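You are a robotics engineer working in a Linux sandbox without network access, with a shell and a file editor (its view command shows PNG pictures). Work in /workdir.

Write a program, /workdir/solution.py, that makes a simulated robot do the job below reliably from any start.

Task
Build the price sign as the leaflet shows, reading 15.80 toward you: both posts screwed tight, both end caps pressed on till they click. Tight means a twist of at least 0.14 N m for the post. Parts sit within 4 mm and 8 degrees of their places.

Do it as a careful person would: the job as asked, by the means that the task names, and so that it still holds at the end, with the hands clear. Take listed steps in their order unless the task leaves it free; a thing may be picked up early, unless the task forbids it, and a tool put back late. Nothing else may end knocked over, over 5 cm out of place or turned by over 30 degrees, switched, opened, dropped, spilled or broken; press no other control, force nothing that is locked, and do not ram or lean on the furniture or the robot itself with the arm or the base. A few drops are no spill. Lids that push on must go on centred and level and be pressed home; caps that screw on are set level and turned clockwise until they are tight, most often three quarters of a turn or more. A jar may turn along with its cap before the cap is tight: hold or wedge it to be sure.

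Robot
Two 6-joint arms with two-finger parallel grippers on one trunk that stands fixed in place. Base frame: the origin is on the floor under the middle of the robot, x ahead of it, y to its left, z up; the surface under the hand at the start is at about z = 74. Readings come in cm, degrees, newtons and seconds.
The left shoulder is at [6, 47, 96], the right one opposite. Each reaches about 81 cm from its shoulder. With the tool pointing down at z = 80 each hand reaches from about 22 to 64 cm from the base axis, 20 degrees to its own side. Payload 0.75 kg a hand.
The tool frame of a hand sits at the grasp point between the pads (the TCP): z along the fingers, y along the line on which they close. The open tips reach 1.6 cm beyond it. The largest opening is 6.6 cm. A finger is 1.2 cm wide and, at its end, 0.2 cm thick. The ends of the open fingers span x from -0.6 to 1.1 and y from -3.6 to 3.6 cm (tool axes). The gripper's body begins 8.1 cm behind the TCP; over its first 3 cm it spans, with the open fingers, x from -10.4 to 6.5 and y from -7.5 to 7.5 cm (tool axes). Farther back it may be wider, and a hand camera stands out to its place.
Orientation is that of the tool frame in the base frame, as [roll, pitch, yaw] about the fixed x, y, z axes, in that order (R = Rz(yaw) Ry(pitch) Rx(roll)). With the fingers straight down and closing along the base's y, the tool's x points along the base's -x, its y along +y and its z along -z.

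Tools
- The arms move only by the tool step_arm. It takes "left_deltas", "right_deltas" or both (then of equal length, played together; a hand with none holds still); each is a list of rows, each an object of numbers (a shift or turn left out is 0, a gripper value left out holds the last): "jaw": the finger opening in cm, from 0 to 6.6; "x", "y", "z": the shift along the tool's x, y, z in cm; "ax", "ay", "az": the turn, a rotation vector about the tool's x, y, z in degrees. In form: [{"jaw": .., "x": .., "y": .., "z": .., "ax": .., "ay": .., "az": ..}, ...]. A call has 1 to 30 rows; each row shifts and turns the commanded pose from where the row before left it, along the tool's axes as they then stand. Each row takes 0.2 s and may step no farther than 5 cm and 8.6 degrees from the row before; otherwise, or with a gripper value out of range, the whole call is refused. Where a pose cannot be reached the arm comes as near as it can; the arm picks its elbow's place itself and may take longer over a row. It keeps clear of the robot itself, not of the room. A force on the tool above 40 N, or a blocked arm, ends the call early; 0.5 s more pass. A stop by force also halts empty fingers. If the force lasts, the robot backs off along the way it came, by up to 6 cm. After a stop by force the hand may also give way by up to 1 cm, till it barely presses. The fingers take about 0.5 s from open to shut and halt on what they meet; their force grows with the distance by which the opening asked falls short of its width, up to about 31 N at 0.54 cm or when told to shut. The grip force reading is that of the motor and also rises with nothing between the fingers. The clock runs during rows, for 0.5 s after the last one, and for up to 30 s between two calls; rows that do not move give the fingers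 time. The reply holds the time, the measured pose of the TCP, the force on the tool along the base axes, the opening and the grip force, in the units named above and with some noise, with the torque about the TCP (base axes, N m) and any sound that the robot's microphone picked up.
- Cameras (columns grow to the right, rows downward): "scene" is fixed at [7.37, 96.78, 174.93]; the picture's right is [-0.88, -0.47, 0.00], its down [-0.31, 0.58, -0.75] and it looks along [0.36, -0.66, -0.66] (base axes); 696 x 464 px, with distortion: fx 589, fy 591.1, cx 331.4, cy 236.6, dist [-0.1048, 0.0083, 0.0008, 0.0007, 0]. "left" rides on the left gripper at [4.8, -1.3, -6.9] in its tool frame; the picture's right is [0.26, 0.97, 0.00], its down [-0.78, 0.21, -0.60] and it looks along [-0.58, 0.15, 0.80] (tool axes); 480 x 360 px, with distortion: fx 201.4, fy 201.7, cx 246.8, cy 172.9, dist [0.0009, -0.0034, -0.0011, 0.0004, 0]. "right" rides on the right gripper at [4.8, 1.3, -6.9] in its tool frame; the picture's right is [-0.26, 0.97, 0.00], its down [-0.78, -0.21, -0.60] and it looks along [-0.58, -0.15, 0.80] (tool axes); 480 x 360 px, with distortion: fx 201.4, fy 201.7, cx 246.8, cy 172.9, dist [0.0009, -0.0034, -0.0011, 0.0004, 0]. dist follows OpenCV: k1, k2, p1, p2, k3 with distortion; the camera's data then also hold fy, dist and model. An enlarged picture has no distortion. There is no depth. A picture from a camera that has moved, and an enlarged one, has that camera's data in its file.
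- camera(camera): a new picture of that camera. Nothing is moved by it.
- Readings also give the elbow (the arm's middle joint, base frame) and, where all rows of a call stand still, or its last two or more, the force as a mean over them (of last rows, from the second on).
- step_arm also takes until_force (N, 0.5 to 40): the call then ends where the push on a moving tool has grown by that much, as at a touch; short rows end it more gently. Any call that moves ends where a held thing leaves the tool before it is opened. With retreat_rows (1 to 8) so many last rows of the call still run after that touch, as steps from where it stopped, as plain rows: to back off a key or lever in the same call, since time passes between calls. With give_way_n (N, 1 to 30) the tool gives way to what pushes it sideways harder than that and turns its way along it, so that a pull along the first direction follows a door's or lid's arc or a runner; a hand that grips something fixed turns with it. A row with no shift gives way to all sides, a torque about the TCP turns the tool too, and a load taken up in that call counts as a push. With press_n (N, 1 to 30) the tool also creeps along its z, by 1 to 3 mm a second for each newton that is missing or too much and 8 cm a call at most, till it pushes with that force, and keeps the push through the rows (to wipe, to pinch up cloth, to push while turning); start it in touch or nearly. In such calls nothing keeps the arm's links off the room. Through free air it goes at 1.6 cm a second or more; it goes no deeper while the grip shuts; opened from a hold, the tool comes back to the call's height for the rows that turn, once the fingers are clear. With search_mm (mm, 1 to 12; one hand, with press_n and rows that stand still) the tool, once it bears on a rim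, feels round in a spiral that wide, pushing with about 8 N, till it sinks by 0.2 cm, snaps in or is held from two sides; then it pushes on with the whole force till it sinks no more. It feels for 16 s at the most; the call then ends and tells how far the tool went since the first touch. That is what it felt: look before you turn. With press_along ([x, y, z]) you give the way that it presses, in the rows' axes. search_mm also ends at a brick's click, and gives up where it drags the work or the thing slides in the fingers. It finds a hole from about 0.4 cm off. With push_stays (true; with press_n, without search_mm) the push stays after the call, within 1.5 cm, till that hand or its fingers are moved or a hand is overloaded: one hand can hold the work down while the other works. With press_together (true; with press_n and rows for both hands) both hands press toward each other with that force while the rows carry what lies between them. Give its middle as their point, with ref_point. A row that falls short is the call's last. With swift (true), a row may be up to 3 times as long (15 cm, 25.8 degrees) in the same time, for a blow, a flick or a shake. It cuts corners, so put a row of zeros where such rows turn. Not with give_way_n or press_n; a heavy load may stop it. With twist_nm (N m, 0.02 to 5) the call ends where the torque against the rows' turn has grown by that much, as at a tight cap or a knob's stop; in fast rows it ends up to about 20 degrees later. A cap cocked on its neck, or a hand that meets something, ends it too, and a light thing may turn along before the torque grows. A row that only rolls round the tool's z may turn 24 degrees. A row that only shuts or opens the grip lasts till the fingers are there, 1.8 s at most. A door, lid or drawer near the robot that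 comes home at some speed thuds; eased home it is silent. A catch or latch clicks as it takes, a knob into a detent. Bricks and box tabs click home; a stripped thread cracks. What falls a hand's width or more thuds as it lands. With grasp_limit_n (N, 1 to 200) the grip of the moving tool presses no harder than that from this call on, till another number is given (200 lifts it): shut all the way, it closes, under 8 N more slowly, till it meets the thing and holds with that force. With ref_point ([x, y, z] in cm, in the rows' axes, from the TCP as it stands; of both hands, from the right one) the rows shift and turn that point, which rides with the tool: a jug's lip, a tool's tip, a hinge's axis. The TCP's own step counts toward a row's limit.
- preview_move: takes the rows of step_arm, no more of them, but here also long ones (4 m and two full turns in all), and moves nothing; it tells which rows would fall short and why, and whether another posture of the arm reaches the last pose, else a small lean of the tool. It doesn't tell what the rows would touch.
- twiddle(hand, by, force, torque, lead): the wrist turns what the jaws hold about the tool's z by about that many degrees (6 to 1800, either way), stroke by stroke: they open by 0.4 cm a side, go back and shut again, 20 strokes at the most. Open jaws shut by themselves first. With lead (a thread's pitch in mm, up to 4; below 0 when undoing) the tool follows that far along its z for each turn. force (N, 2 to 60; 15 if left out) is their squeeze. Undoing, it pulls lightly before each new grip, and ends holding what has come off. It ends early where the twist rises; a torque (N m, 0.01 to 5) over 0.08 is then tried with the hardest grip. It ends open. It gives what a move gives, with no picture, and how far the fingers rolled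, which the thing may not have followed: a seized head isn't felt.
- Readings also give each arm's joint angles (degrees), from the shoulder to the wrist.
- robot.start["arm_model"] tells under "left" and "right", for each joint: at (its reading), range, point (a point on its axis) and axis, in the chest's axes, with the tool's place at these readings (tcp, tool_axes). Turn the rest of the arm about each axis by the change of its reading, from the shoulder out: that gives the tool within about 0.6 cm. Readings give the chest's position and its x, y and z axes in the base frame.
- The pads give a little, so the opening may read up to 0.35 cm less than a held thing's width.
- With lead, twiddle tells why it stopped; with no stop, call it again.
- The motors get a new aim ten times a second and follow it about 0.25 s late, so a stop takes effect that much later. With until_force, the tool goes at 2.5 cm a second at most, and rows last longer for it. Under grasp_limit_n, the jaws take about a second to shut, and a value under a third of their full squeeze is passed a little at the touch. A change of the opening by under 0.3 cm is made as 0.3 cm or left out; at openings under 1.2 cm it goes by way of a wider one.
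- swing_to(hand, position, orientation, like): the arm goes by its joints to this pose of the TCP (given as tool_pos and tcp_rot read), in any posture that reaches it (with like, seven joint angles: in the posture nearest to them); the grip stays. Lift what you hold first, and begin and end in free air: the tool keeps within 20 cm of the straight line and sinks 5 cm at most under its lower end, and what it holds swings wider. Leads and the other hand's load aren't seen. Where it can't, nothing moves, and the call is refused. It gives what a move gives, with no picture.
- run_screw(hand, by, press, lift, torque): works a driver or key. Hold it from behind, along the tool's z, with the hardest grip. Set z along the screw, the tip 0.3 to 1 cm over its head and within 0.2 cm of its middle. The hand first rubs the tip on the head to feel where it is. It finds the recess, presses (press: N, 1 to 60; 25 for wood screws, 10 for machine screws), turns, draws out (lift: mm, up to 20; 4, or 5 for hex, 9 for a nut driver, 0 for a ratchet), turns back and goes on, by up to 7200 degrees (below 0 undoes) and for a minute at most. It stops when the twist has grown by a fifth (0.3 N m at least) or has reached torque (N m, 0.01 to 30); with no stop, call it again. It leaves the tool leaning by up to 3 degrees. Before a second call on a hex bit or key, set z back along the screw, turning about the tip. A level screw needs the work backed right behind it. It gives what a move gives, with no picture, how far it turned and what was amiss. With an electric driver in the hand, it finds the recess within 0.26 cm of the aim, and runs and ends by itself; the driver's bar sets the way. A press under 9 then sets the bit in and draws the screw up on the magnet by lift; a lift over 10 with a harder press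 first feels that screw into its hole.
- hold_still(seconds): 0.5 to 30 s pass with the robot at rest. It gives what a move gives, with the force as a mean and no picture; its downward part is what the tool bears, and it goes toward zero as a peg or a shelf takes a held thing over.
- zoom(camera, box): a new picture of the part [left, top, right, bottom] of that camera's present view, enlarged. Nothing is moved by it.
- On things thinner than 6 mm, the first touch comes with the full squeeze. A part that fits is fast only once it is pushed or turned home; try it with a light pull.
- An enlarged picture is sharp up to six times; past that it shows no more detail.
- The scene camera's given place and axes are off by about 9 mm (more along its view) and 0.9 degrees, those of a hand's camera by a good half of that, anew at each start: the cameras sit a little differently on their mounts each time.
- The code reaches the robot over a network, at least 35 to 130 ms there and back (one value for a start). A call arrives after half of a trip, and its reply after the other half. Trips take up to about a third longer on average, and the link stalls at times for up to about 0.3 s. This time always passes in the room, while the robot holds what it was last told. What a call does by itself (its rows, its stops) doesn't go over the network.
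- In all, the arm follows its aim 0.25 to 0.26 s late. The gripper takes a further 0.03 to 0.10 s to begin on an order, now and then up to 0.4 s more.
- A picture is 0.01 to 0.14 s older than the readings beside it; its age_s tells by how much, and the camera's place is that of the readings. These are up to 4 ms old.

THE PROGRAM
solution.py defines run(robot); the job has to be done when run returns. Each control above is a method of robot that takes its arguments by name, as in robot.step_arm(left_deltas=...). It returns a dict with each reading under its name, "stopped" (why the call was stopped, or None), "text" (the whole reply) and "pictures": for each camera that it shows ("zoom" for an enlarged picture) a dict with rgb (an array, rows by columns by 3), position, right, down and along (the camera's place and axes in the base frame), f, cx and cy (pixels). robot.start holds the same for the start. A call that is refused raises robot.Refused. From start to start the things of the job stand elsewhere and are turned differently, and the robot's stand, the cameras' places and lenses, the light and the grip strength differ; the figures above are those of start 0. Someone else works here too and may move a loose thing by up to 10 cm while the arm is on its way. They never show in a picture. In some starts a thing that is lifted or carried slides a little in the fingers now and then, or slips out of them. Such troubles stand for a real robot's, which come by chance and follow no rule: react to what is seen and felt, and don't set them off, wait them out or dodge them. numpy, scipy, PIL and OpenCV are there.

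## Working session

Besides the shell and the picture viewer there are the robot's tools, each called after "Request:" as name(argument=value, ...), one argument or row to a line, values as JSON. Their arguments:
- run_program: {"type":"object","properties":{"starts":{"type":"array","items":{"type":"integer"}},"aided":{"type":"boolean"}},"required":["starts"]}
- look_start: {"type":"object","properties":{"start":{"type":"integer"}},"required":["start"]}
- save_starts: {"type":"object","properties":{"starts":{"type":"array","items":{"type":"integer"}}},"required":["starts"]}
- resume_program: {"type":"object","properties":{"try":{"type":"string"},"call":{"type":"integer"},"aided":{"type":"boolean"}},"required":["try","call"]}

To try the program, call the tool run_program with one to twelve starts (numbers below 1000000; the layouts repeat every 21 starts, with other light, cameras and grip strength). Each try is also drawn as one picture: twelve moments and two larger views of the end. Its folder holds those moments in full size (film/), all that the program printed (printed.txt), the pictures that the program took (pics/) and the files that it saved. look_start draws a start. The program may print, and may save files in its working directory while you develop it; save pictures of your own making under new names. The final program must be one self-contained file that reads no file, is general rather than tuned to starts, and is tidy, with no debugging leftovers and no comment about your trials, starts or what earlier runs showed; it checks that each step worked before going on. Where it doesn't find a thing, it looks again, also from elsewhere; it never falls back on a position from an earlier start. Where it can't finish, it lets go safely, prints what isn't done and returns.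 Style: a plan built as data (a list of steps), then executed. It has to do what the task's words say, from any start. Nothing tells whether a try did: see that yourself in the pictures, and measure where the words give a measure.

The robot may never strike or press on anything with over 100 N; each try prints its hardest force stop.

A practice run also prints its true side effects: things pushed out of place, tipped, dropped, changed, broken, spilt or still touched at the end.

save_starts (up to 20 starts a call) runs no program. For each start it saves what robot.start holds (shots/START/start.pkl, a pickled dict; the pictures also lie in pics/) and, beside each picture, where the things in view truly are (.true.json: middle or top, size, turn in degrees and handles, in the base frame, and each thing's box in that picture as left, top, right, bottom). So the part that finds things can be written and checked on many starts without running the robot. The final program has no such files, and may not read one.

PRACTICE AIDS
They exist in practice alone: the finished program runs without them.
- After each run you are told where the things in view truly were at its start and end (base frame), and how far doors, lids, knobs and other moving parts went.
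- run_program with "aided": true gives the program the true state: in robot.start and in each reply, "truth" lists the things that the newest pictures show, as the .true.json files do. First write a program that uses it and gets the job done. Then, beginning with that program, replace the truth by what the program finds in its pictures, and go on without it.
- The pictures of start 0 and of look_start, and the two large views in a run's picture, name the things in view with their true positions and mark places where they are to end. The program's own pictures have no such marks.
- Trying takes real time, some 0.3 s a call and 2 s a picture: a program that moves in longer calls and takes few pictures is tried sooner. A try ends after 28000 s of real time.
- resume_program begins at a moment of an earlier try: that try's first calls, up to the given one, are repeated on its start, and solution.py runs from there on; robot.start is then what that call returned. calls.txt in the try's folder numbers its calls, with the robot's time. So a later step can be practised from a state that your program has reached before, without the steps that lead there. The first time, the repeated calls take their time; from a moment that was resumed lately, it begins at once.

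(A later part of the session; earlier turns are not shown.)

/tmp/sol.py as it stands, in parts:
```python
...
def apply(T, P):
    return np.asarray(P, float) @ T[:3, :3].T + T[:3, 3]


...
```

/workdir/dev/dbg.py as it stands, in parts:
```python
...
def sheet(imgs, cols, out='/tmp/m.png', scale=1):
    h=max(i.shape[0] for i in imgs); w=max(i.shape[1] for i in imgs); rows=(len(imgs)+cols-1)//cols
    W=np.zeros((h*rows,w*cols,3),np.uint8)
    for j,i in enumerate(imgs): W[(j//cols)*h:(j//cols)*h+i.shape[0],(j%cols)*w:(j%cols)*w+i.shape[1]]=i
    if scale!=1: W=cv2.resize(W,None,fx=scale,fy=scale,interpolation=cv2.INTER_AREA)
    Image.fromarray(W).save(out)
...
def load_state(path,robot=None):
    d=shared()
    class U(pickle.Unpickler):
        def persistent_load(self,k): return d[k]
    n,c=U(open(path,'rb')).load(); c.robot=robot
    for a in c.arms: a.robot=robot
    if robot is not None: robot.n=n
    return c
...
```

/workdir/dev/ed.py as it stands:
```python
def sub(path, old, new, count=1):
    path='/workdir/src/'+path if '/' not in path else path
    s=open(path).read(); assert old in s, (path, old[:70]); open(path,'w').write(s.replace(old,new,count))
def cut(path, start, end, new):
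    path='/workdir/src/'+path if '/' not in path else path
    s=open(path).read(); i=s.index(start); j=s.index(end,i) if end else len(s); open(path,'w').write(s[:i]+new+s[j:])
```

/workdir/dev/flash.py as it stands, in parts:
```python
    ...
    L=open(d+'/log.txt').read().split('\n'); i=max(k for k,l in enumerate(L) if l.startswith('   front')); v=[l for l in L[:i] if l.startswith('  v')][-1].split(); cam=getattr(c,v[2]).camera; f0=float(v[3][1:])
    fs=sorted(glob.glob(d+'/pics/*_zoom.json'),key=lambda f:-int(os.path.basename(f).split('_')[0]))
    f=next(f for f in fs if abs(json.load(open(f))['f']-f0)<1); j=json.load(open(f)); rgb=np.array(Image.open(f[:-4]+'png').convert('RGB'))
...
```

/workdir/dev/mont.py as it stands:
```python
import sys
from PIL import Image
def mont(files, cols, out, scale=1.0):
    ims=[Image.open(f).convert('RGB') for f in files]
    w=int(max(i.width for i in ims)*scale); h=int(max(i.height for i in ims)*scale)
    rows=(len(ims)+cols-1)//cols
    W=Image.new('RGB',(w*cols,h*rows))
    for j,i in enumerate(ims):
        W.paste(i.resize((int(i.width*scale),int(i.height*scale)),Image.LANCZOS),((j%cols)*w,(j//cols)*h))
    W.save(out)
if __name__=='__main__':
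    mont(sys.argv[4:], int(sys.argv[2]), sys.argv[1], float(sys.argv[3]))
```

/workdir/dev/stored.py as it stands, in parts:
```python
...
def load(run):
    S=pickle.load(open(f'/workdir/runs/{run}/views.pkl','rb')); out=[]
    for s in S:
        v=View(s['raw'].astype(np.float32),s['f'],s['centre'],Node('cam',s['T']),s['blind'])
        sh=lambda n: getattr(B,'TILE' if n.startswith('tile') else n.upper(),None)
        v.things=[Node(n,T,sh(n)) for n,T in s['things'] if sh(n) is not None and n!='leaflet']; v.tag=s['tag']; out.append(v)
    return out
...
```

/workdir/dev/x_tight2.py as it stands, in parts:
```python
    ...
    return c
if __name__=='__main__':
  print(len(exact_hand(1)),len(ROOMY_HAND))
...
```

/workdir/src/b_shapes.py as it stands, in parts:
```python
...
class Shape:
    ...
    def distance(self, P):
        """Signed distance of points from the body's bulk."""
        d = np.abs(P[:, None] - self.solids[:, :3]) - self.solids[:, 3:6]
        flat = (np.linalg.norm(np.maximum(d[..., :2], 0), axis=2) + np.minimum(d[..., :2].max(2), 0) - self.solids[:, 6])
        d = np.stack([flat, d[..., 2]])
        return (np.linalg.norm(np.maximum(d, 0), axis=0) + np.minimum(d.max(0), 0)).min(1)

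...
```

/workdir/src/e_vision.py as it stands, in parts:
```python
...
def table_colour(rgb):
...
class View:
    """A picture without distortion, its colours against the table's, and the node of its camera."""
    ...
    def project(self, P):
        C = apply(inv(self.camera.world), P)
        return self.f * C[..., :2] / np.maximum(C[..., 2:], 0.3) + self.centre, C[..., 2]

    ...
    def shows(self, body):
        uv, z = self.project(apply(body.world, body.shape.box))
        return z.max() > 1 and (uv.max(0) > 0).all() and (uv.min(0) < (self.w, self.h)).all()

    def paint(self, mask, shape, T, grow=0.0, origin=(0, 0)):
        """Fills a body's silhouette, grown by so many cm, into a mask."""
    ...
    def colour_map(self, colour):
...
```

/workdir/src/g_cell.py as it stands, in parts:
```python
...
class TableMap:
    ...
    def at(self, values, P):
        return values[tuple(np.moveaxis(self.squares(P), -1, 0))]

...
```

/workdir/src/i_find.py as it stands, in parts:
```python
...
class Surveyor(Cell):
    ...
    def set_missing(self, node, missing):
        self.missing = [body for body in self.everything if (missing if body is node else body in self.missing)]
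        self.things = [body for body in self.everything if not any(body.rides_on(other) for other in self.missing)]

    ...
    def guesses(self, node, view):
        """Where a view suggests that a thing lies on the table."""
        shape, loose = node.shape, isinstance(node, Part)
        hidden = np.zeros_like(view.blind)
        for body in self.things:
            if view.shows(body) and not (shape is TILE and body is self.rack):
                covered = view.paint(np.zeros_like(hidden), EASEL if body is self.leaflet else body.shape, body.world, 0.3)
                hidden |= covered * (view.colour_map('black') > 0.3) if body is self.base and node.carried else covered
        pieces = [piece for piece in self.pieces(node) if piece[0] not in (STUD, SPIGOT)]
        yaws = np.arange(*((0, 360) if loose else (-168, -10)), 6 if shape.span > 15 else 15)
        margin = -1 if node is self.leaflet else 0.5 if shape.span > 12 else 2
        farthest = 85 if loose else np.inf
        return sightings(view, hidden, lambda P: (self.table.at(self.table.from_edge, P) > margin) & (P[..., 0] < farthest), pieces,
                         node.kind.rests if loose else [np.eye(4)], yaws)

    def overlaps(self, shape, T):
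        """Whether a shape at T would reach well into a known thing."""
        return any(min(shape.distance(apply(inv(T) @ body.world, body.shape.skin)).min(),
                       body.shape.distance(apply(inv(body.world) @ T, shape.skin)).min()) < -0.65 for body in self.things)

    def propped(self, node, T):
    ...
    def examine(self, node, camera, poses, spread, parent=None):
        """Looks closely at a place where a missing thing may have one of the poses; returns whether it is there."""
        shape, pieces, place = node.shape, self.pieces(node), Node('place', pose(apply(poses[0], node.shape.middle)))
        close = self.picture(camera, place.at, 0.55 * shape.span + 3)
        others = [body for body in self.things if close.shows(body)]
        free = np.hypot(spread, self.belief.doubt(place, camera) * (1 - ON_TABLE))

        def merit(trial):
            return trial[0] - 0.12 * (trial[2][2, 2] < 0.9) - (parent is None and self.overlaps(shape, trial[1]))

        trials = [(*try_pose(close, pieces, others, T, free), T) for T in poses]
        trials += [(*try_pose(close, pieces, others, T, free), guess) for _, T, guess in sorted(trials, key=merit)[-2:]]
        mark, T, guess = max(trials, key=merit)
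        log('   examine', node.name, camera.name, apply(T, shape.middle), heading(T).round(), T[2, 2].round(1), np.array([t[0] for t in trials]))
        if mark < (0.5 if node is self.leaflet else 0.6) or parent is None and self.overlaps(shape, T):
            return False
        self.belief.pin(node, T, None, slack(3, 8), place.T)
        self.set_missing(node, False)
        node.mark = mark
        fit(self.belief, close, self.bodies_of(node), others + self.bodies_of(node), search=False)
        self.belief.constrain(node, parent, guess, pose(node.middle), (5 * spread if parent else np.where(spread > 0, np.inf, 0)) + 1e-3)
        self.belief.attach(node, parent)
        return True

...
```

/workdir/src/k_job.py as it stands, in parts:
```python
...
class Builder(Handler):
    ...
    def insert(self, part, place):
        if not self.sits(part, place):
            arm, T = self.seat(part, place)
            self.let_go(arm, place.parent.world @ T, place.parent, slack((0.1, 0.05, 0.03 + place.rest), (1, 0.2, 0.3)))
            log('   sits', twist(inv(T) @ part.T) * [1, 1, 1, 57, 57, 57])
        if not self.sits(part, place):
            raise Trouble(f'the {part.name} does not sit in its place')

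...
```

```bash
cd /workdir && cat > dev/t_stand.py <<'EOF'
from dbg import *
from k_job import *
import json, glob, builtins
import i_find
builtins.log=lambda *a: None
def first_view(d,c):
    f=sorted(glob.glob(d+'/pics/*_zoom.json'))[0]; j=json.load(open(f)); rgb=np.array(Image.open(f[:-5]+'.png').convert('RGB'))
    v=View(rgb/table_colour(rgb),j['f'],(j['cx'],j['cy']),c.scene)
    v.paint(v.blind,PLATFORM,c.platform.world,0.8)
    for a in c.arms:
        for b in a.bodies:
            if v.shows(b): v.paint(v.blind,b.shape,b.world,0.8)
    return v
if __name__=='__main__':
  ims=[]
  for d in sys.argv[1:]:
    c=load_state(d+'/s1.pkl'); last=load_state(sorted(glob.glob(d+'/s3[0-4].pkl'))[0])
    was=c.stand not in c.missing; at=c.stand.middle
    c.set_missing(c.stand,True)
    for n in c.posts+c.caps: c.set_missing(n,True)
    v=first_view(d,c); G=c.guesses(c.stand,v)
    P=np.array([apply(T,STAND.middle) for T in G]).reshape(-1,3)
    if not was: at=np.array([64,-25,75.])
    k=np.flatnonzero(np.linalg.norm(P-at,axis=1)<4)
    print(d[-12:],was,at.round(),'n',len(G),'rank',k[:3])
    uv=v.project(at)[0].astype(int)
    crop=lambda m: cv2.resize(m[uv[1]-45:uv[1]+25,uv[0]-35:uv[0]+35],None,fx=3,fy=3,interpolation=cv2.INTER_NEAREST)
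    g=lambda m: np.repeat((m*255).astype(np.uint8)[...,None],3,2)
    ims.append(np.hstack([crop((v.raw*200).clip(0,255).astype(np.uint8)),crop(g(v.colour_map('grey'))),crop(g(v.colour_map('yellow')))]))
  sheet(ims[:12],2)
EOF
rm -f /tmp/m.png; cd dev && python3 t_stand.py ../runs/056_start*
```

```text
056_start360 True [ 64. -35.  75.] n 20 rank [0 1 2]
056_start361 False [ 64. -25.  75.] n 20 rank []
056_start362 False [ 64. -25.  75.] n 32 rank []
056_start363 True [ 69. -20.  75.] n 14 rank [0 1 2]
056_start364 True [ 63. -22.  75.] n 31 rank [13 16 17]
056_start365 True [ 68. -20.  75.] n 8 rank [0 1 2]
056_start371 True [ 69. -20.  75.] n 27 rank [0 1 2]
056_start377 True [ 70. -19.  75.] n 6 rank [0 1 2]
056_start378 True [ 63. -25.  75.] n 44 rank [0 1 2]
056_start380 True [ 68. -21.  75.] n 5 rank [0 1 2]
056_start392 True [ 68. -21.  75.] n 10 rank [0 1 2]
056_start400 True [ 69. -20.  75.] n 26 rank [0 1 2]
```

View /tmp/m.png

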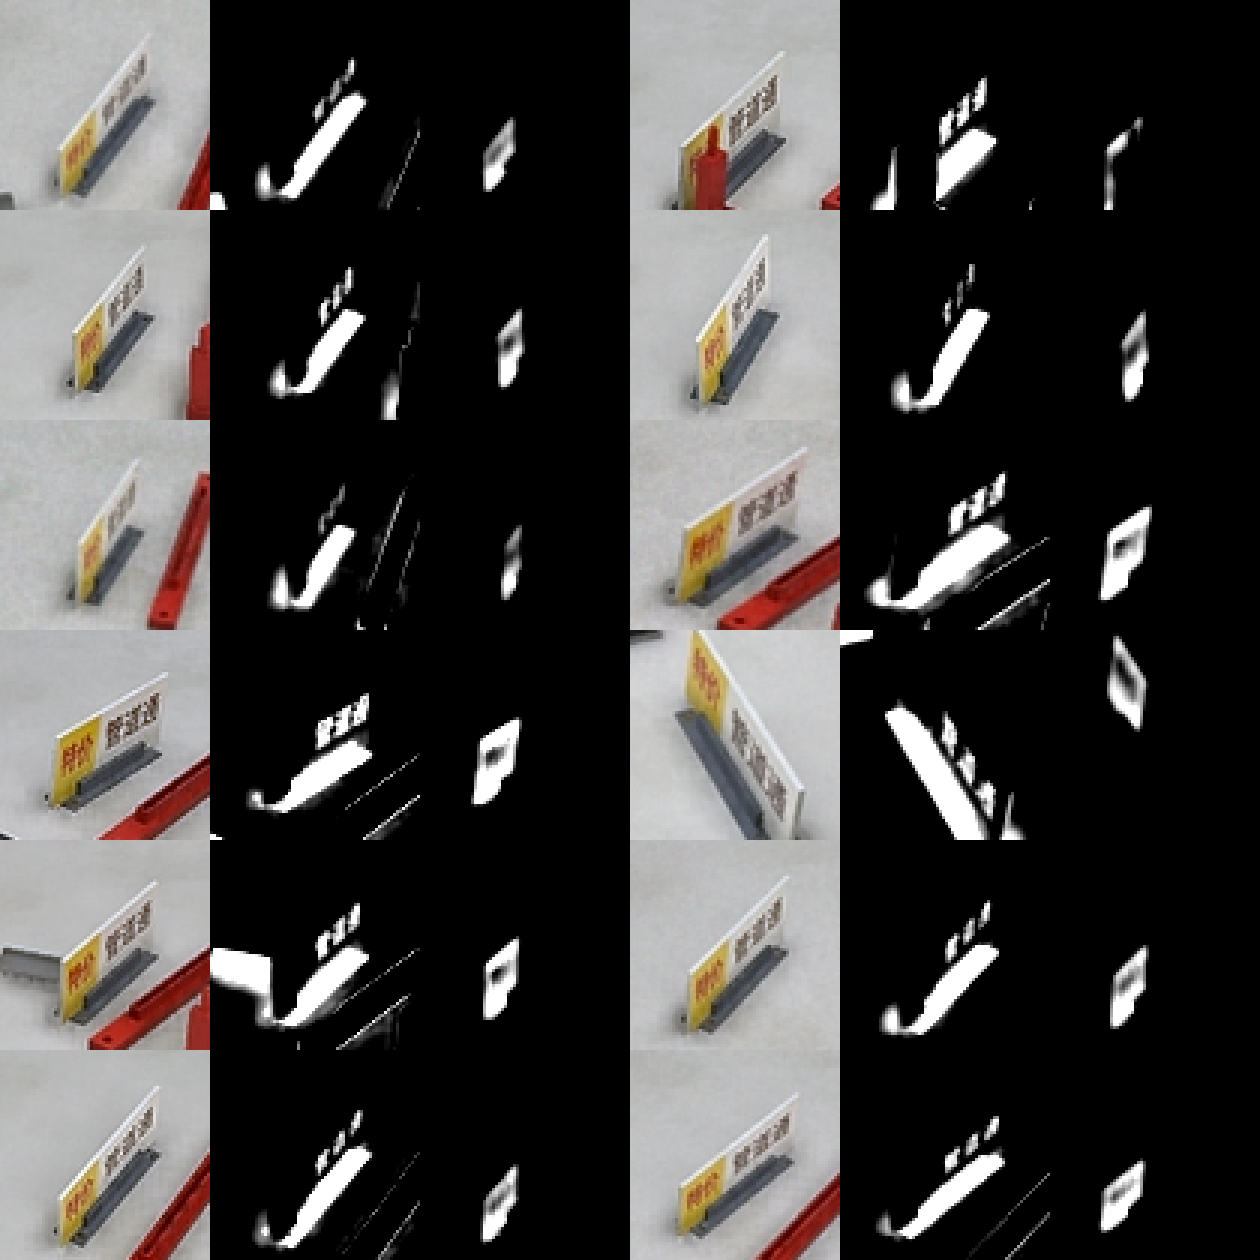

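```bash
cd /workdir && python3 - <<'EOF'
import sys; sys.path.insert(0,'dev')
from ed import *
sub('i_find.py',"farthest = 85 if loose else np.inf","farthest = np.inf if node is self.leaflet else 85")
EOF
cd dev && python3 t_stand.py ../runs/056_start* ; python3 t_stand.py ../runs/055_start*
```

```text
056_start360 True [ 64. -35.  75.] n 45 rank [0 1 2]
056_start361 False [ 64. -25.  75.] n 22 rank [5]
056_start362 False [ 64. -25.  75.] n 5 rank [0 1 2]
056_start363 True [ 69. -20.  75.] n 32 rank [0 1 2]
056_start364 True [ 63. -22.  75.] n 38 rank [0 1 2]
056_start365 True [ 68. -20.  75.] n 24 rank [0 1 2]
056_start371 True [ 69. -20.  75.] n 33 rank [0 1 2]
056_start377 True [ 70. -19.  75.] n 12 rank [0 1 2]
056_start378 True [ 63. -25.  75.] n 55 rank [0 1 2]
056_start380 True [ 68. -21.  75.] n 26 rank [0 1 2]
056_start392 True [ 68. -21.  75.] n 23 rank [0 1 2]
056_start400 True [ 69. -20.  75.] n 26 rank [0 1 2]
55_start1001 True [ 69. -20.  75.] n 24 rank [0 1 2]
055_start341 True [ 62. -25.  75.] n 29 rank [0 1 2]
055_start342 True [ 70. -20.  75.] n 30 rank [0 1 2]
055_start343 True [ 64. -22.  75.] n 32 rank [0 1 2]
055_start344 True [ 69. -21.  75.] n 43 rank [0 1 2]
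055_start345 True [ 60. -22.  75.] n 72 rank [0 1 2]
055_start350 True [ 69. -19.  75.] n 20 rank [0 1 2]
055_start356 True [ 69. -20.  75.] n 28 rank [0 1 2]
055_start357 True [ 63. -25.  75.] n 19 rank [0 1 2]
055_start358 True [ 71. -20.  75.] n 13 rank [0 1 2]
055_start359 True [ 70. -22.  75.] n 13 rank [0 1 2]
055_start379 True [ 70. -20.  75.] n 24 rank [0 1 2]
```

```bash
cd /workdir && python3 - <<'EOF'
import sys; sys.path.insert(0,'dev')
from ed import *
sub('i_find.py','''    def overlaps(self, shape, T):
        """Whether a shape at T would reach well into a known thing."""
        return any(min(shape.distance(apply(inv(T) @ body.world, body.shape.skin)).min(),
                       body.shape.distance(apply(inv(body.world) @ T, shape.skin)).min()) < -0.65 for body in self.things)
''','''    def overlaps(self, node, T):
        """Whether a thing at T would reach well into a known one, or the stand would be within the rack."""
        if node is self.stand and (np.abs(apply(inv(self.rack.world), T[:3, 3])) < RACK.high + 1).all():
            return True
        return any(min(node.shape.distance(apply(inv(T) @ body.world, body.shape.skin)).min(),
                       body.shape.distance(apply(inv(body.world) @ T, node.shape.skin)).min()) < -0.65 for body in self.things)
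''')
sub('i_find.py',"(parent is None and self.overlaps(shape, trial[1]))","(parent is None and self.overlaps(node, trial[1]))")
sub('i_find.py',"or parent is None and self.overlaps(shape, T):","or parent is None and self.overlaps(node, T):")
EOF
grep -n "overlaps" src/*.py; for s in 371 377 400; do echo == $s; awk '/press the right cap on call/{f=1} /seat the card call/{f=0} f' runs/056_start$s/log.txt | grep -v "sink" | cut -c1-200; done
```

```text
src/i_find.py:172:    def overlaps(self, node, T):
src/i_find.py:198:            return trial[0] - 0.12 * (trial[2][2, 2] < 0.9) - (parent is None and self.overlaps(node, trial[1]))
src/i_find.py:204:        if mark < (0.5 if node is self.leaflet else 0.6) or parent is None and self.overlaps(node, T):
== 371
## 34 press the right cap on call 1056 cpu 135 wall 1448
  v259 [1059] left f197 0.1s  (3)
  v260 [1061] left f400 0.1s  (1)
   jaw 2.08 2.2 lean 37.354848873685164 skew 0.0 q [  13.   27.  132.   54.   47. -151.] at [-0.39  0.1   2.12]
  v261 [1067] left f197 0.1s right cap:1.00 (2)
  v262 [1070] left f197 0.2s card:0.30 right cap:0.92 (6)
  v263 [1072] left f197 0.2s card:0.31 right cap:0.63 (7)
  v264 [1073] scene f2750 0.1s right cap:1.00 (4)
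  v265 [1074] left f402 0.1s card:0.62 right cap:0.70 (5)
  v266 [1074] left f402 0.1s card:0.62 right cap:0.70 (5)
  v267 [1074] left f402 0.2s card:0.62 right cap:0.91 (5)
!! TROUBLE press the right cap on : the left arm cannot reach that pose
  v268 [1080] left f197 0.2s card:0.34 right cap:0.59 (6)
  v269 [1080] left f197 0.7s card:0.34 right cap:0.85 (6)
  v270 [1082] left f197 0.4s card:0.26 right cap:0.68 (7)
  v271 [1083] scene f2750 0.5s right cap:0.00 (4)
  v272 [1084] left f403 0.4s rail:0.67 card:0.67 right cap:0.72 (5)
  v273 [1084] left f403 0.6s rail:0.67 card:0.67 right cap:0.71 (5)
  v274 [1084] left f403 0.4s rail:0.65 card:0.67 right cap:0.76 (5)
  v275 [1086] left f398 0.1s card:0.62 right cap:0.71 (5)
  v276 [1086] left f398 0.1s card:0.62 right cap:0.74 (5)
  v277 [1086] left f398 0.1s card:0.62 right cap:0.74 (5)
  v278 [1097] left f197 0.3s card:0.27 right cap:0.52 (7)
  v279 [1097] left f197 0.3s card:0.27 right cap:0.28 (7)
  v280 [1097] left f197 0.3s card:0.27 right cap:0.27 (7)
   at [ 0.02 -0.    0.23  0.27 -0.37  0.26] [ 3.6 -5.1  2. ]
  v281 [1100] left f197 0.3s card:0.31 (6)
   sits [ 0.04 -0.    0.2   0.02 -0.03  0.  ]
  v282 [1108] right f452 0.2s frame:0.73 (4)
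  [1120 step_arm] {}  | ['time_s: 1444.4', 'heard: snap', 'stops so far: 1']
== saved s35 at call 1122
== 377
## 34 press the right cap on call 1031 cpu 136 wall 1422
  v247 [1034] left f197 0.0s  (2)
  v248 [1036] left f336 0.1s  (1)
   jaw 2.08 2.2 lean 37.644135737175375 skew 6.407759757246764e-15 q [ 18.  28. 131. -61.  45. 149.] at [0.2  0.35 2.12]
  v249 [1041] left f197 0.0s leaflet:0.56 right cap:0.97 (2)
  v250 [1044] left f197 0.2s card:0.26 right cap:0.89 (6)
  v251 [1046] left f197 0.2s card:0.23 right cap:0.75 (6)
  v252 [1047] scene f3492 0.2s rail:0.70 right cap:1.00 (6)
  v253 [1048] left f329 0.1s rail:0.74 card:0.69 right cap:0.80 (6)
  v254 [1048] left f329 0.1s rail:0.73 card:0.69 right cap:0.93 (6)
  v255 [1051] left f318 0.2s card:0.72 right cap:0.79 (6)
  v256 [1051] left f318 0.1s card:0.72 right cap:0.78 (6)
  v257 [1051] left f318 0.2s card:0.71 right cap:0.77 (6)
  v258 [1062] left f197 0.2s card:0.29 right cap:0.63 (6)
  v259 [1062] left f197 0.2s card:0.29 right cap:0.61 (6)
  v260 [1062] left f197 0.3s card:0.29 right cap:0.80 (6)
   at [  0.12   0.1    1.74   2.89 -10.79   0.03] [ 5.1 -8.4  3. ]
  v261 [1064] left f197 0.2s frame:0.71 card:0.23 right cap:0.84 (6)
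  v262 [1067] right f197 0.5s card:0.15 left cap:0.61 (7)
  v263 [1068] right f531 0.4s card:0.00 (4)
   watched from [ 0.66  0.56 -0.5 ] tool play [ 0.02 -0.02 -0.07  0.11  0.15  0.34]
  v264 [1071] scene f3492 0.3s frame:0.75 rail:0.70 (5)
   DOUBT 0.5049097046501106 0.8806217259709909
  v265 [1072] left f304 0.9s card:0.71 right cap:0.96 (6)
!! TROUBLE press the right cap on : the left arm cannot reach that pose
  v266 [1080] left f197 0.0s right cap:0.70 (1)
  v267 [1080] left f197 0.0s right cap:1.00 (1)
  v268 [1082] left f197 0.0s right cap:0.74 (1)
  v269 [1082] left f197 0.0s right cap:0.75 (1)
  v270 [1082] left f197 0.1s right cap:0.27 (1)
  v271 [1087] left f197 0.1s  (1)
  v272 [1089] left f197 0.0s  (1)
  v273 [1091] left f334 0.0s  (1)
   jaw 2.04 2.2 lean 37.283352671221216 skew 7.853691326268949e-15 q [  8.  28. 129. -63.  44. 146.] at [0.35 0.2  2.12]
  v274 [1095] left f197 0.1s right cap:1.00 (1)
  v275 [1100] left f197 0.2s frame:0.55 card:0.19 right cap:0.86 (6)
  v276 [1102] left f197 0.2s frame:0.72 card:0.23 right cap:0.71 (6)
  v277 [1102] left f197 0.2s card:0.21 right cap:0.71 (6)
  v278 [1102] left f197 0.3s card:0.20 right cap:0.71 (6)
  v279 [1103] scene f3492 0.4s rail:0.69 right cap:0.92 (6)
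  v280 [1104] left f332 0.1s rail:0.62 card:0.54 right cap:0.70 (5)
  v281 [1104] left f332 0.1s rail:0.62 card:0.54 right cap:0.91 (5)
  v282 [1107] left f325 0.1s frame:0.70 card:0.72 right cap:0.76 (6)
  v283 [1107] left f325 0.1s frame:0.70 card:0.72 right cap:0.78 (6)
  v284 [1107] left f325 0.2s frame:0.70 card:0.72 right cap:0.78 (6)
  v285 [1122] left f197 0.2s rail:0.60 card:0.25 right cap:0.71 (6)
  v286 [1122] left f197 0.2s rail:0.59 card:0.26 right cap:0.69 (6)
  v287 [1122] left f197 0.3s rail:0.60 card:0.25 right cap:0.49 (6)
   at [ 0.13 -0.04  0.33  0.26  0.36 -0.02] [  7.4 -13.    3.3]
  v288 [1125] left f197 0.3s card:0.23 (6)
   sits [-0.04  0.01  0.24 -0.03 -0.09 -0.  ]
  v289 [1131] right f402 0.2s  (4)
  [1137 step_arm] {}  | ['time_s: 1445.7', 'heard: snap', 'stops so far: 1']
== saved s35 at call 1139
== 400
## 34 press the right cap on call 1128 cpu 194 wall 1571
   DOUBT 0.5913635790081064 0.5606895805511498
  v285 [1133] left f197 0.7s frame:0.24 rail:0.36 (7)
  v286 [1135] left f394 0.2s  (3)
   jaw 2.07 2.2 lean 37.64632991666572 skew 8.439115112504231e-15 q [   5.   34.  116.   58.   47. -136.] at [ 0.2  -0.35  2.12]
  v287 [1140] left f197 0.1s base:0.74 right cap:1.00 (3)
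  v288 [1143] left f197 0.4s card:0.37 right cap:0.94 (6)
  v289 [1145] left f197 0.2s card:0.33 right cap:0.65 (6)
  v290 [1146] scene f3464 0.1s  (1)
  v291 [1147] left f391 0.2s card:0.55 right cap:0.74 (5)
  v292 [1147] left f391 0.2s card:0.55 right cap:0.74 (5)
  v293 [1147] left f391 0.1s card:0.55 right cap:0.74 (5)
  v294 [1149] left f384 0.1s card:0.58 right cap:0.73 (5)
  v295 [1149] left f384 0.1s card:0.58 right cap:0.73 (5)
  v296 [1149] left f384 0.1s card:0.58 right cap:0.89 (5)
!! TROUBLE press the right cap on : the left arm cannot reach that pose
  v297 [1154] left f197 0.2s card:0.20 right cap:0.62 (6)
  v298 [1154] left f197 0.2s card:0.20 right cap:1.00 (6)
  v299 [1156] left f197 0.2s card:0.29 right cap:0.98 (7)
  v300 [1157] scene f3464 0.1s  (1)
  v301 [1158] left f392 0.1s right cap:1.00 (6)
  v302 [1161] left f384 0.1s right cap:1.00 (6)
  v303 [1177] left f197 0.2s card:0.30 tile "0":0.73 right cap:0.94 (7)
   at [ 0.01 -0.02  0.24  0.36 -0.34 -0.03] [ 3.9 -5.   1.9]
  v304 [1180] left f197 0.2s card:0.27 (7)
   sits [-0.03  0.02  0.18 -0.02  0.02 -0.  ]
  v305 [1188] right f449 0.1s  (4)
  [1194 step_arm] {}  | ['time_s: 1506.6', 'heard: snap', 'stops so far: 2, the hardest at 40 N']
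== saved s35 at call 1196
```

```bash
cd /workdir && sed -n 1070,1082p runs/056_start371/calls.txt | cut -c1-220; cat src/h_grasps.py; cat src/c_kinematics.py | sed -n 1,114p
```

```text
1070 1393.6 s zoom
1071 1395.2 s step_arm
1072 1395.3 s zoom
1073 1395.6 s zoom
1074 1395.9 s zoom
1075 1397.1 s swing_to
1076 1397.9 s step_arm
1077 1399.5 s step_arm
1078 1400.3 s swing_to
1079 1402.3 s step_arm
1080 1402.4 s zoom
1081 1404.6 s step_arm
1082 1404.7 s zoom
from g_cell import *
import functools
from scipy.spatial import ConvexHull
# ---------------------------------------------------------------- ways to hold and move the parts

BACK_OFF, RISE, GAP = 4.0, 3.6, 1.6
Grasps = namedtuple('Grasps', 'tools openings costs')
Move = namedtuple('Move', 'cost arm tool opening square width spin away', defaults=[np.eye(4), -Z])


class Kind:
    """A kind of part: its shape, the ways to hold it and the ways it can rest on the table.

    Each hold is (closing axis, width, points to pinch, how far the tips reach past them, cost); the tool may
    come at the point from any direction across the closing axis. Grasps that a symmetry of the part turns
    into each other form a family. A part that is hard to reach may be taken askew by one of the skews, about
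    its x axis: it then turns as the fingers close.
    """

    def __init__(self, shape, holds, centre, symmetry=1, ups=(Z,), skews=()):
        self.shape, self.skews = shape, skews
        self.spins = turn(Z, np.arange(symmetry) * 360 / symmetry)
        rows = []
        for closing, width, points, depth, cost in holds:
            spheres = hand_spheres(width + GAP)
            for point, sign, swing in itertools.product(points, (-1, 1), np.arange(0, 360, 7.5)):
                along = apply(turn(closing, swing), -X if closing[2] else -Z)
                T = pose(point + depth * along, np.c_[np.cross(sign * closing, along), sign * closing, along]) @ pose(-TIP)
                if (shape.distance(apply(T, spheres[:, :3])) - spheres[:, 3]).min() > 0:
                    rows.append((T, point, width, cost, np.cross(closing, point - centre)))
        self.plain, self.points, widths, costs, levers = map(np.array, zip(*rows))
        self.family = np.repeat(np.arange(len(rows)), symmetry)
        self.widths, self.costs, self.tools = widths[self.family], costs[self.family], self.skewed(0)
        self.levers = (self.spins[:, :3, :3] @ levers[:, None, :, None]).reshape(-1, 3)
        self.rests = []
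        for up in ups:
            R = aligning(up, Z)
            points = apply(R, np.vstack(shape.hulls))
            self.rests.append(pose(np.r_[-apply(R, shape.middle)[:2], -points[:, 2].min()]) @ R)

    def skewed(self, degrees):
        return (self.spins @ (about(self.points, turn(X, degrees)) @ self.plain)[:, None]).reshape(-1, 4, 4)

    def by_family(self, costs):
        return costs.reshape(*costs.shape[:-1], -1, len(self.spins)).min(-1)


def along_x(xs, z):
    return [np.array([x, 0, z]) for x in xs]


KINDS = {
    'post': Kind(POST, [(Y, 2.5, [z * Z for z in (1.6, 3.0, 4.2, 5.4, 6.8)], 0.65, 0), (Y, 2.5, [2.4 * Z, 5.8 * Z], 0.25, 2)],
                 4.1 * Z, 24, (Z, X), (15, 30, 42)),
    'cap': Kind(CAP, [(Y, 2.2, [1.1 * Z], 0.55, 0)], 1.1 * Z, 24, (Z, X, -Z)),
    'tile': Kind(TILE, [(Y, 1.0, along_x((-0.7, 0, 0.7), 5.0), 0.8, 0), (X, 3.6, [z * Z for z in (1.5, 3.1, 4.7)], 0.1, 1)],
                 3.1 * Z, 1, (Z, Y, -Y, X, -X, -Z), (6,)),
    'frame': Kind(FRAME, [(Y, 2.8, along_x((-4.5, -2.5, -0.6, 1.5, 3.5), 1.2), 0.55, 0)], (-0.6, 0, 2.4), 1, (Z, Y, -Y), (8,)),
    'rail': Kind(RAIL, [(Y, 2.8, along_x((0, 2, 4, 6), 0.9), 0.4, 0)], 0.9 * Z, 2, (Z, Y), (8, 16)),
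    'card': Kind(CARD, [(Y, 0.5, along_x((-2.5, 0, 2.5), 6.0), 1.0, 0)], 3.75 * Z, 1, (Z,), (4, 8, 12, 16, 19, 22, 25)),
}
FROM_ABOVE = (KINDS['post'].tools[:, 2, 2] < -0.999) & (KINDS['post'].tools[:, 2, 3] > 7)


class Part(Node):
    """A thing that gets carried."""

    def __init__(self, name, kind):
        super().__init__(name, shape=kind.shape)
        self.kind, self.seats, self.ready = kind, {}, False


@functools.lru_cache
def hand_extremes(jaw):
    spheres = hand_spheres(jaw)
    return spheres[ConvexHull(spheres[:, :3]).vertices]


def berth(P):
    """How far a part with these points has to stay from where the hands work on the sign."""
    return 2.5 + 0.4 * (P[..., 2].max(-1) - TABLE)


def stations(T):
    """The tool's poses at a grasp, backed off from it, and lifted from it."""
    return np.stack([T, T @ pose(-BACK_OFF * Z), pose(RISE * Z) @ T])


def reach_costs(cell, kind, T, tools):
    """By arm and grasp: what it costs to hold a part at T; infinite where that is out of reach."""
    tools = T @ tools
    lean, wrists = angle(tools[:, :3, 2], -Z), tools[:, :3, 3] - HAND * tools[:, :3, 2]
    fair = lean < 80
    for width in np.unique(kind.widths):
        chosen, spheres = np.flatnonzero(fair & (kind.widths == width)), hand_extremes(width + GAP)
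        fair[chosen] = (tools[chosen, 2, :3] @ spheres[:, :3].T - spheres[:, 3]).min(1) + tools[chosen, 2, 3] > TABLE
    room, bend = np.full((2, 2, len(tools)), -1.0)
    for a, arm in enumerate(cell.arms):
        near = fair & (np.linalg.norm(wrists - arm.chain.shoulder, axis=1) < 61)
        q = arm.solve(stations(tools[near]))
        room[a, near], bend[a, near] = joint_room(q).min(0), q[0, :, 2]
    comfort = 3 / (room.clip(0) + 1.5) + (42 / bend) ** 2 + (36 / bend) ** 8 + (lean / 40) ** 2 + (kind.levers @ T[2, :3] / 3) ** 2
    return np.where(room > 0, comfort + kind.costs, np.inf)


def grasps_at(cell, part, T, among=True, crowded=True, skew=0):
    """The grasps of a part at T, with the nearness of other things in their costs if it is crowded there."""
    kind, slant = part.kind, np.radians(abs(skew))
    tools, openings = kind.skewed(skew), kind.widths / np.cos(slant) + 1.3 * np.tan(slant) + GAP
    costs = np.where(among, reach_costs(cell, kind, T, tools), np.inf)
    for (a, arm), opening, k in itertools.product(enumerate(cell.arms), np.unique(openings), range(3)):
        chosen = np.flatnonzero(np.isfinite(costs[a]) & (openings == opening))
        if len(chosen):
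            skip = [part, *cell.other(arm).bodies] + ([] if crowded else cell.things)
            gaps = cell.clearance(arm, arm.solve(stations(T @ tools[chosen])[k]), opening, skip=skip, tips=4.0)
            costs[a, chosen] += np.where(gaps > 0, 0.25 / (gaps.clip(0) + 0.15), np.inf)
    return Grasps(tools, openings, costs)


def fitting_grasps(cell, part, T, crowded=True):
    """The grasps with which a part can be fitted at T, where a stretched arm is too coarse."""
    grasps = grasps_at(cell, part, T, FROM_ABOVE if part.shape is POST else True, crowded)
    for arm, costs in zip(cell.arms, grasps.costs):
        costs += np.nan_to_num((48 / arm.solve(T @ grasps.tools)[:, 2]) ** 4)
    return grasps


def grasps_now(cell, part):
    """The grasps of a part where it is, askew only if there is no good straight one; None if there is none."""
    kind, arm = part.kind, cell.holder(part)
    if arm is not None:
        costs = np.full((2, len(kind.tools)), np.inf)
        costs[cell.arms.index(arm), (((kind.tools - inv(part.T)) * (3, 3, 3, 1)) ** 2).sum((1, 2)).argmin()] = 0
        return Grasps(kind.tools, kind.widths + GAP, costs)
    best, least = None, np.inf
    for skew in (0, *(s * size for size in kind.skews for s in (1, -1))):
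        risk = skew and 2 + 3 * abs(skew) / max(kind.skews)
        if risk + 2 < least:
            grasps = grasps_at(cell, part, part.world, skew=skew)
            if grasps.costs.min() + risk < least:
                best, least = grasps, grasps.costs.min() + risk
    return best


def best_move(cell, kind, start, end):
    """The cheapest way to take a part by one of the grasps start and leave it by one of the grasps end."""
    total = kind.by_family(start.costs) + kind.by_family(end.costs)
    a, family = np.unravel_index(total.argmin(), total.shape)
    first, last = (np.where(kind.family == family, grasps.costs[a], np.inf).argmin() for grasps in (start, end))
    return Move(total.min(), cell.arms[a], start.tools[first], start.openings[first], kind.tools[first], kind.widths[first],
                kind.tools[last] @ inv(kind.tools[first]))


def tight_move(cell, part):
    """The roomiest way to take a hemmed-in part, sought round the usual grasps with the hand's exact outline."""
    kind, W, length, draw = part.kind, part.world, part.shape.length, cell.random
    room = cell.table.from_outlines(cell.outlines(part))
    room_needed = min(0.5, cell.table.at(room, apply(W, part.shape.footing)).min())
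    skew, twirl = max(kind.skews, default=0) * (part.parent is None), 8 * (len(kind.spins) > 2)
    # slide along the part, turn about its axis, swing, draw back, skew, open wider, come in steeper
    low, high = np.array([(-0.7, 0.7), (-twirl, twirl), (-4, 4), (0, 1), (-skew, skew), (0.5, GAP), (0, 1)]).T

    def moves(k, v):
        spin = turn(Z, v[:, 1]) @ kind.spins[k % len(kind.spins)] @ pose(v[:, :1] * length)
        plain, point, slant = kind.plain[kind.family[k]], kind.points[kind.family[k]], np.radians(np.abs(v[:, 4]))
        spare = (np.linalg.norm((plain @ np.r_[TIP, 1])[:, :3] - point, axis=1, keepdims=True) - 0.3).clip(0)
        square = spin @ plain @ about(TIP, turn(Y, v[:, 2])) @ pose(-spare * v[:, 3:4] * Z)
        askew = about((spin[:, :3, :3] @ point[..., None])[..., 0] + spin[:, :3, 3], turn(W[2, :3], v[:, 4]))
        tools, widths = askew @ square, kind.widths[k]
        along = (widths / 2 * np.tan(slant) + 0.4)[:, None] * length
        pads = [point + v[:, :1] * length + s * along + (widths[:, None] / 2 - 0.15) * plain[:, :3, 1] for s in (-1, 1)]
        turned = W @ askew
        footing = part.shape.footing @ turned[:, :3, :3].transpose(0, 2, 1) + turned[:, None, :3, 3]
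        fair = (np.max([part.shape.distance(P) for P in pads], 0) < 0) & (cell.table.at(room, footing).min(1) >= room_needed)
        away = 1.3 * unit((1 - v[:, 6:]) * -Z + v[:, 6:] * (W @ tools)[:, 2, :3])
        return fair, tools, np.minimum(widths / np.cos(slant) + np.tan(slant) + v[:, 5], OPEN), square, widths, away

    best = Move(0.0, *[None] * 5)
    for arm in 2 * cell.arms:
        k, v = draw.integers(len(kind.tools), size=40000), draw.uniform(low, high, (40000, len(low)))
        for spread in np.geomspace(0.3, 0.03, 8):
            fair, tools, openings, square, widths, away = moves(k, v)
            T = W @ tools
            lowest = (T @ np.r_[TIP, 1])[:, 2] - openings / 2 * np.abs(T[:, 2, 1])
            chosen = np.flatnonzero(fair & (lowest > TABLE - spread) & (joint_room(arm.solve(T)) > -1 - 6 * spread))[:500]
            if not len(chosen):
                break
            q = arm.solve(np.array([T[chosen] @ pose(back * away[chosen]) for back in (0, 0.6, 1.5, BACK_OFF)]
                                   + [pose(RISE * Z) @ T[chosen]]))
            gaps = [cell.clearance(arm, np.nan_to_num(station), openings[chosen], skip=cell.other(arm).bodies, tips=3.0, hand=arm.outline)
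                    for station in q[:4]]
            costs = (np.abs(v[chosen, 4]) / 400 - np.min(gaps, 0).clip(None, 1)
                     + 0.3 * np.maximum(-1 - joint_room(q).min(0), 0) + 0.1 * np.maximum(30 - q[0, :, 2], 0))
            i = chosen[costs.argmin()]
            if costs.min() < best.cost:
                best = Move(costs.min(), arm, tools[i], openings[i], square[i], widths[i], away=away[i])
            parents = draw.choice(chosen[np.argsort(costs)[:12]], 900)
            k, v = k[parents], np.clip(v[parents] + spread * (high - low) * draw.normal(size=(900, len(low))), low, high)
    if best.arm is None:
        raise Trouble(f'the {part.name} is out of reach')
    return best


def free_spots(cell, part, zone, count):
    """Poses in which a part could rest on the table; what each costs to pass through, and to stay in."""
    table, draw = cell.table, cell.random
    T = (pose(draw.uniform((24, -56, TABLE), (60, 56, TABLE), (30 * count, 3))) @ turn(Z, draw.uniform(0, 360, 30 * count))
         @ draw.choice(part.kind.rests + part.kind.rests[:1], 30 * count))
    P = part.shape.footing @ T[:, :3, :3].transpose(0, 2, 1) + T[:, None, :3, 3]
    room, edge, aside = (table.at(distances, P).min(1) for distances in
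                         (table.from_outlines(cell.outlines(part)), table.from_edge, table.from_outlines(zone)))
    good = np.flatnonzero((room > 2.5) & (edge > 3))[:count]
    staying = np.where(aside > berth(P) + 1.5, 4 * (1 - soft(aside, 3, 10)), np.inf)
    return T[good], 3 + 8 / room[good] + 4 / edge[good] + angle(T[good, 2, :3], Z) / 60, staying[good]


def best_stop(cell, part, start, end, zone):
    """The first stop on the cheapest way over spots on the table to one of the grasps end: cost, pose and move."""
    kind = part.kind
    spots, passing, staying = free_spots(cell, part, zone, 300)
    holds = np.array([kind.by_family(reach_costs(cell, kind, T, kind.tools)) for T in spots]).reshape(len(spots), -1)
    first, last, checked = kind.by_family(start.costs).ravel(), kind.by_family(end.costs).ravel(), {}
    for _ in spots:
        rest = passing + staying + (holds + last).min(1)
        for _ in range(3):
            rest = np.minimum(rest, passing + (holds + (holds + rest[:, None]).min(0)).min(1))
        total = rest + (holds + first).min(1)
        k = total.argmin()
        if np.isinf(total[k]):
            break
        if k in checked:
            move = best_move(cell, kind, start, checked[k])
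            return total[k], spots[k], move
        checked[k] = grasps_at(cell, part, spots[k])
        holds[k] = kind.by_family(checked[k].costs).ravel()
    return np.inf, None, None
from b_shapes import *
# ---------------------------------------------------------------- the arms' kinematics and bulk

UPPER_ARM, FOREARM, HAND = np.array([5.955, 0, 30.0]), 30.0, 19.98
LEAST, MOST = np.array([-120, -80, 20, -150, 12, -170]), np.array([120, 68, 155, 150, 122, 170])
DOWN = turn(Y, 180)
TIP = np.array([0.3, 0, 1.6])
OPEN = 6.6
# Sections of a finger: x from and to, inner and outer face beyond half the opening, z.
FINGER = np.array([(-2.2, 2.0, 0.7, 2.8, -7.3), (-2.85, 2.9, 0.6, 2.75, -5.2), (-2.36, 1.92, 0.47, 2.5, -3.7),
                   (-1.8, 1.68, 0.37, 2.1, -2.6), (-0.93, 1.25, 0.2, 1.13, -0.6), (-0.18, 0.8, 0.0, 0.15, 1.6)])
PALM = Shape('black', [slab(5.2, 15.2, -9.9, -7.3, 0.3), slab(5.3, 4.8, -20, -9.9, -0.6), slab(7.8, 4.8, -13.8, -9.7, -7.8)])
LIMB = Shape('black', lathes=[(0, 0, [(-3, 4.2), (32, 4.2)])], step=2)
PEDESTAL = Shape('black', lathes=[(0, 0, [(-22, 9), (3, 9)])], step=2)
TRUNK = Shape('black', [slab(30, 40, TABLE, 150, -5)], step=5)
PLATFORM = Shape('black', [slab(15, 10, TABLE, 83.4, 10, y) for y in range(-55, 60, 10)], step=5)


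def finger_shape(side, sections):
    rows = [(x0, x1, *sorted((side * a, side * b)), z) for x0, x1, a, b, z in sections]
    return Shape('black', list(zip(rows, rows[1:])), step=0.08)


def finger_points(heights, across):
    """Points on both fingers: x, y with the jaws shut, z, and the side to which they open."""
    points = []
    for z in heights:
        x0, x1, inner, outer = (np.interp(z, FINGER[:, 4], FINGER[:, k]) for k in range(4))
        points += [(x, side * u, z, side) for side in (-1, 1) for u in (inner, outer) for x in np.linspace(x0, x1, across(z))]
    return points


def roomy_hand():
    """Spheres (x, y, z, radius, side) that cover the gripper, with a margin that grows away from the tips."""
    spheres = [(x, y, -8.6, 2.0) for x in (-1, 1.6) for y in np.linspace(-6.3, 6.3, 7)]
    spheres += [(5.2, 0, -8.2, 2.6), (-1.3, 0, -11.5, 3.8), (-5.5, 0, -12, 2.8), (-9.3, -0.9, -11.7, 2.8),
                (-9.3, 0.9, -11.7, 2.8), (0, 0, -15, 3.8)]
    fingers = finger_points((1.6, 1.0, 0.3, -0.5, -1.4, -2.3, -3.2, -4.2, -5.2, -6.4), lambda z: 2 if z > 0 else 3)
    return np.array([(*sphere, 0) for sphere in spheres] + [(x, y, z, 0.12 + 0.05 * (1.6 - z), side) for x, y, z, side in fingers])


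def exact_hand(sign):
    """The same for points right on the gripper's surface; sign tells the left one from the right one."""
    camera = Shape('black', [slab(2.3, 2.4, -9.4, -6.9, 5.35, -1.3 * sign)])
    fingers = finger_points(np.arange(1.6, -7.3, -0.8), lambda z: 2 if z > 0 else 4)
    palm = [*PALM.skin, *camera.skin, *np.linspace((0.3, -7, -7.3), (0.3, 7, -7.3), 11)]
    return np.array([(*p, 0, 0) for p in palm] + [(x, y, z, 0, side) for x, y, z, side in fingers])


ROOMY_HAND = roomy_hand()


def hand_spheres(jaw, hand=ROOMY_HAND):
    """A hand's spheres (x, y, z, radius) at an opening, or at each of an array of them."""
    return hand[:, :4] + np.multiply.outer(np.divide(jaw, 2), hand[:, 4:] * (0, 1, 0, 0))


class Chain:
    """The joints of one arm. Angles and poses may be arrays of them."""

    def __init__(self, side):
        self.sign = 1 if side == 'left' else -1
        self.shoulder = np.array([6.0, 47.0 * self.sign, 96.0])
        self.sense = np.array([-self.sign, 1, 1, -self.sign, 1, -self.sign])

    def frames(self, q):
        """The poses of the upper arm, the forearm, the wrist and the tool."""
        a = np.moveaxis(q * self.sense, -1, 0)
        upper = pose(self.shoulder) @ turn(Z, a[0]) @ turn(Y, a[1])
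        fore = upper @ pose(UPPER_ARM) @ turn(Y, a[2])
        wrist = fore @ pose(FOREARM * Z) @ turn(Z, a[3]) @ turn(Y, a[4])
        return upper, fore, wrist, wrist @ pose(HAND * Z) @ turn(Z, a[5])

    def tool(self, q):
        return self.frames(q)[3]

    def screws(self, q):
        """The tool's twist in the base frame for each degree of each joint."""
        upper, fore, wrist, _ = self.frames(q)
        axes = np.array([Z, upper[:3, 1], upper[:3, 1], fore[:3, 2], wrist[:3, 1], wrist[:3, 2]]) * self.sense[:, None]
        points = np.array([upper[:3, 3]] * 2 + [fore[:3, 3]] + [wrist[:3, 3]] * 3)
        return np.radians(np.c_[np.cross(points, axes), axes].T)

    def loads(self, q):
        """Roughly the torques, in N m, with which gravity turns the joints."""
        upper, fore, hand = (np.sin(np.radians(a)) for a in (q[..., 1] + 11, q[..., 1] + q[..., 2], self.pitch(q)))
        out = np.zeros(np.shape(q))
        out[..., 2] = 4.3 * fore + 0.9 * hand
        out[..., 1] = 7.3 * upper + out[..., 2]
        out[..., 4] = 0.9 * hand
        return out

    @staticmethod
    def pitch(q):
        return q[..., 1] + q[..., 2] + q[..., 4] * np.cos(np.radians(q[..., 3]))

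    def solve(self, T):
        """The joint angles for a pose of the tool; not a number where it is too far."""
        w = T[..., :3, 3] - HAND * T[..., :3, 2] - self.shoulder
        upper, lean = np.linalg.norm(UPPER_ARM), np.arctan2(UPPER_ARM[0], UPPER_ARM[2])
        c = ((w ** 2).sum(-1) - upper ** 2 - FOREARM ** 2) / (2 * upper * FOREARM)
        bend = np.arccos(np.where(np.abs(c) <= 1, c, np.nan))
        rise = np.arctan2(np.hypot(w[..., 0], w[..., 1]), w[..., 2])
        a = np.degrees([np.arctan2(w[..., 1], w[..., 0]),
                        rise - np.arctan2(FOREARM * np.sin(bend), upper + FOREARM * np.cos(bend)) - lean, bend + lean])
        M = turn(Y, -a[1] - a[2]) @ turn(Z, -a[0]) @ T
        b = np.degrees([np.arctan2(M[..., 1, 2], M[..., 0, 2]), np.arccos(np.clip(M[..., 2, 2], -1, 1)),
                        np.arctan2(M[..., 2, 1], -M[..., 2, 0])])
        return np.stack([*a, *b], -1) * self.sense


def joint_room(q):
    """How far the nearest joint is from the end of its working range; negative beyond it."""
    return np.nan_to_num(np.minimum(q - LEAST, MOST - q).min(-1), nan=-99.0)
```

```bash
cd /workdir && rm -f /tmp/m.png; d=runs/056_start377/v; e=runs/056_start371/v; python3 dev/mont.py /tmp/m.png 3 1.0 $d/257.jpg $d/260.jpg $d/265.jpg $e/265.jpg $e/267.jpg $e/269.jpg
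```

```text
(no output)
```

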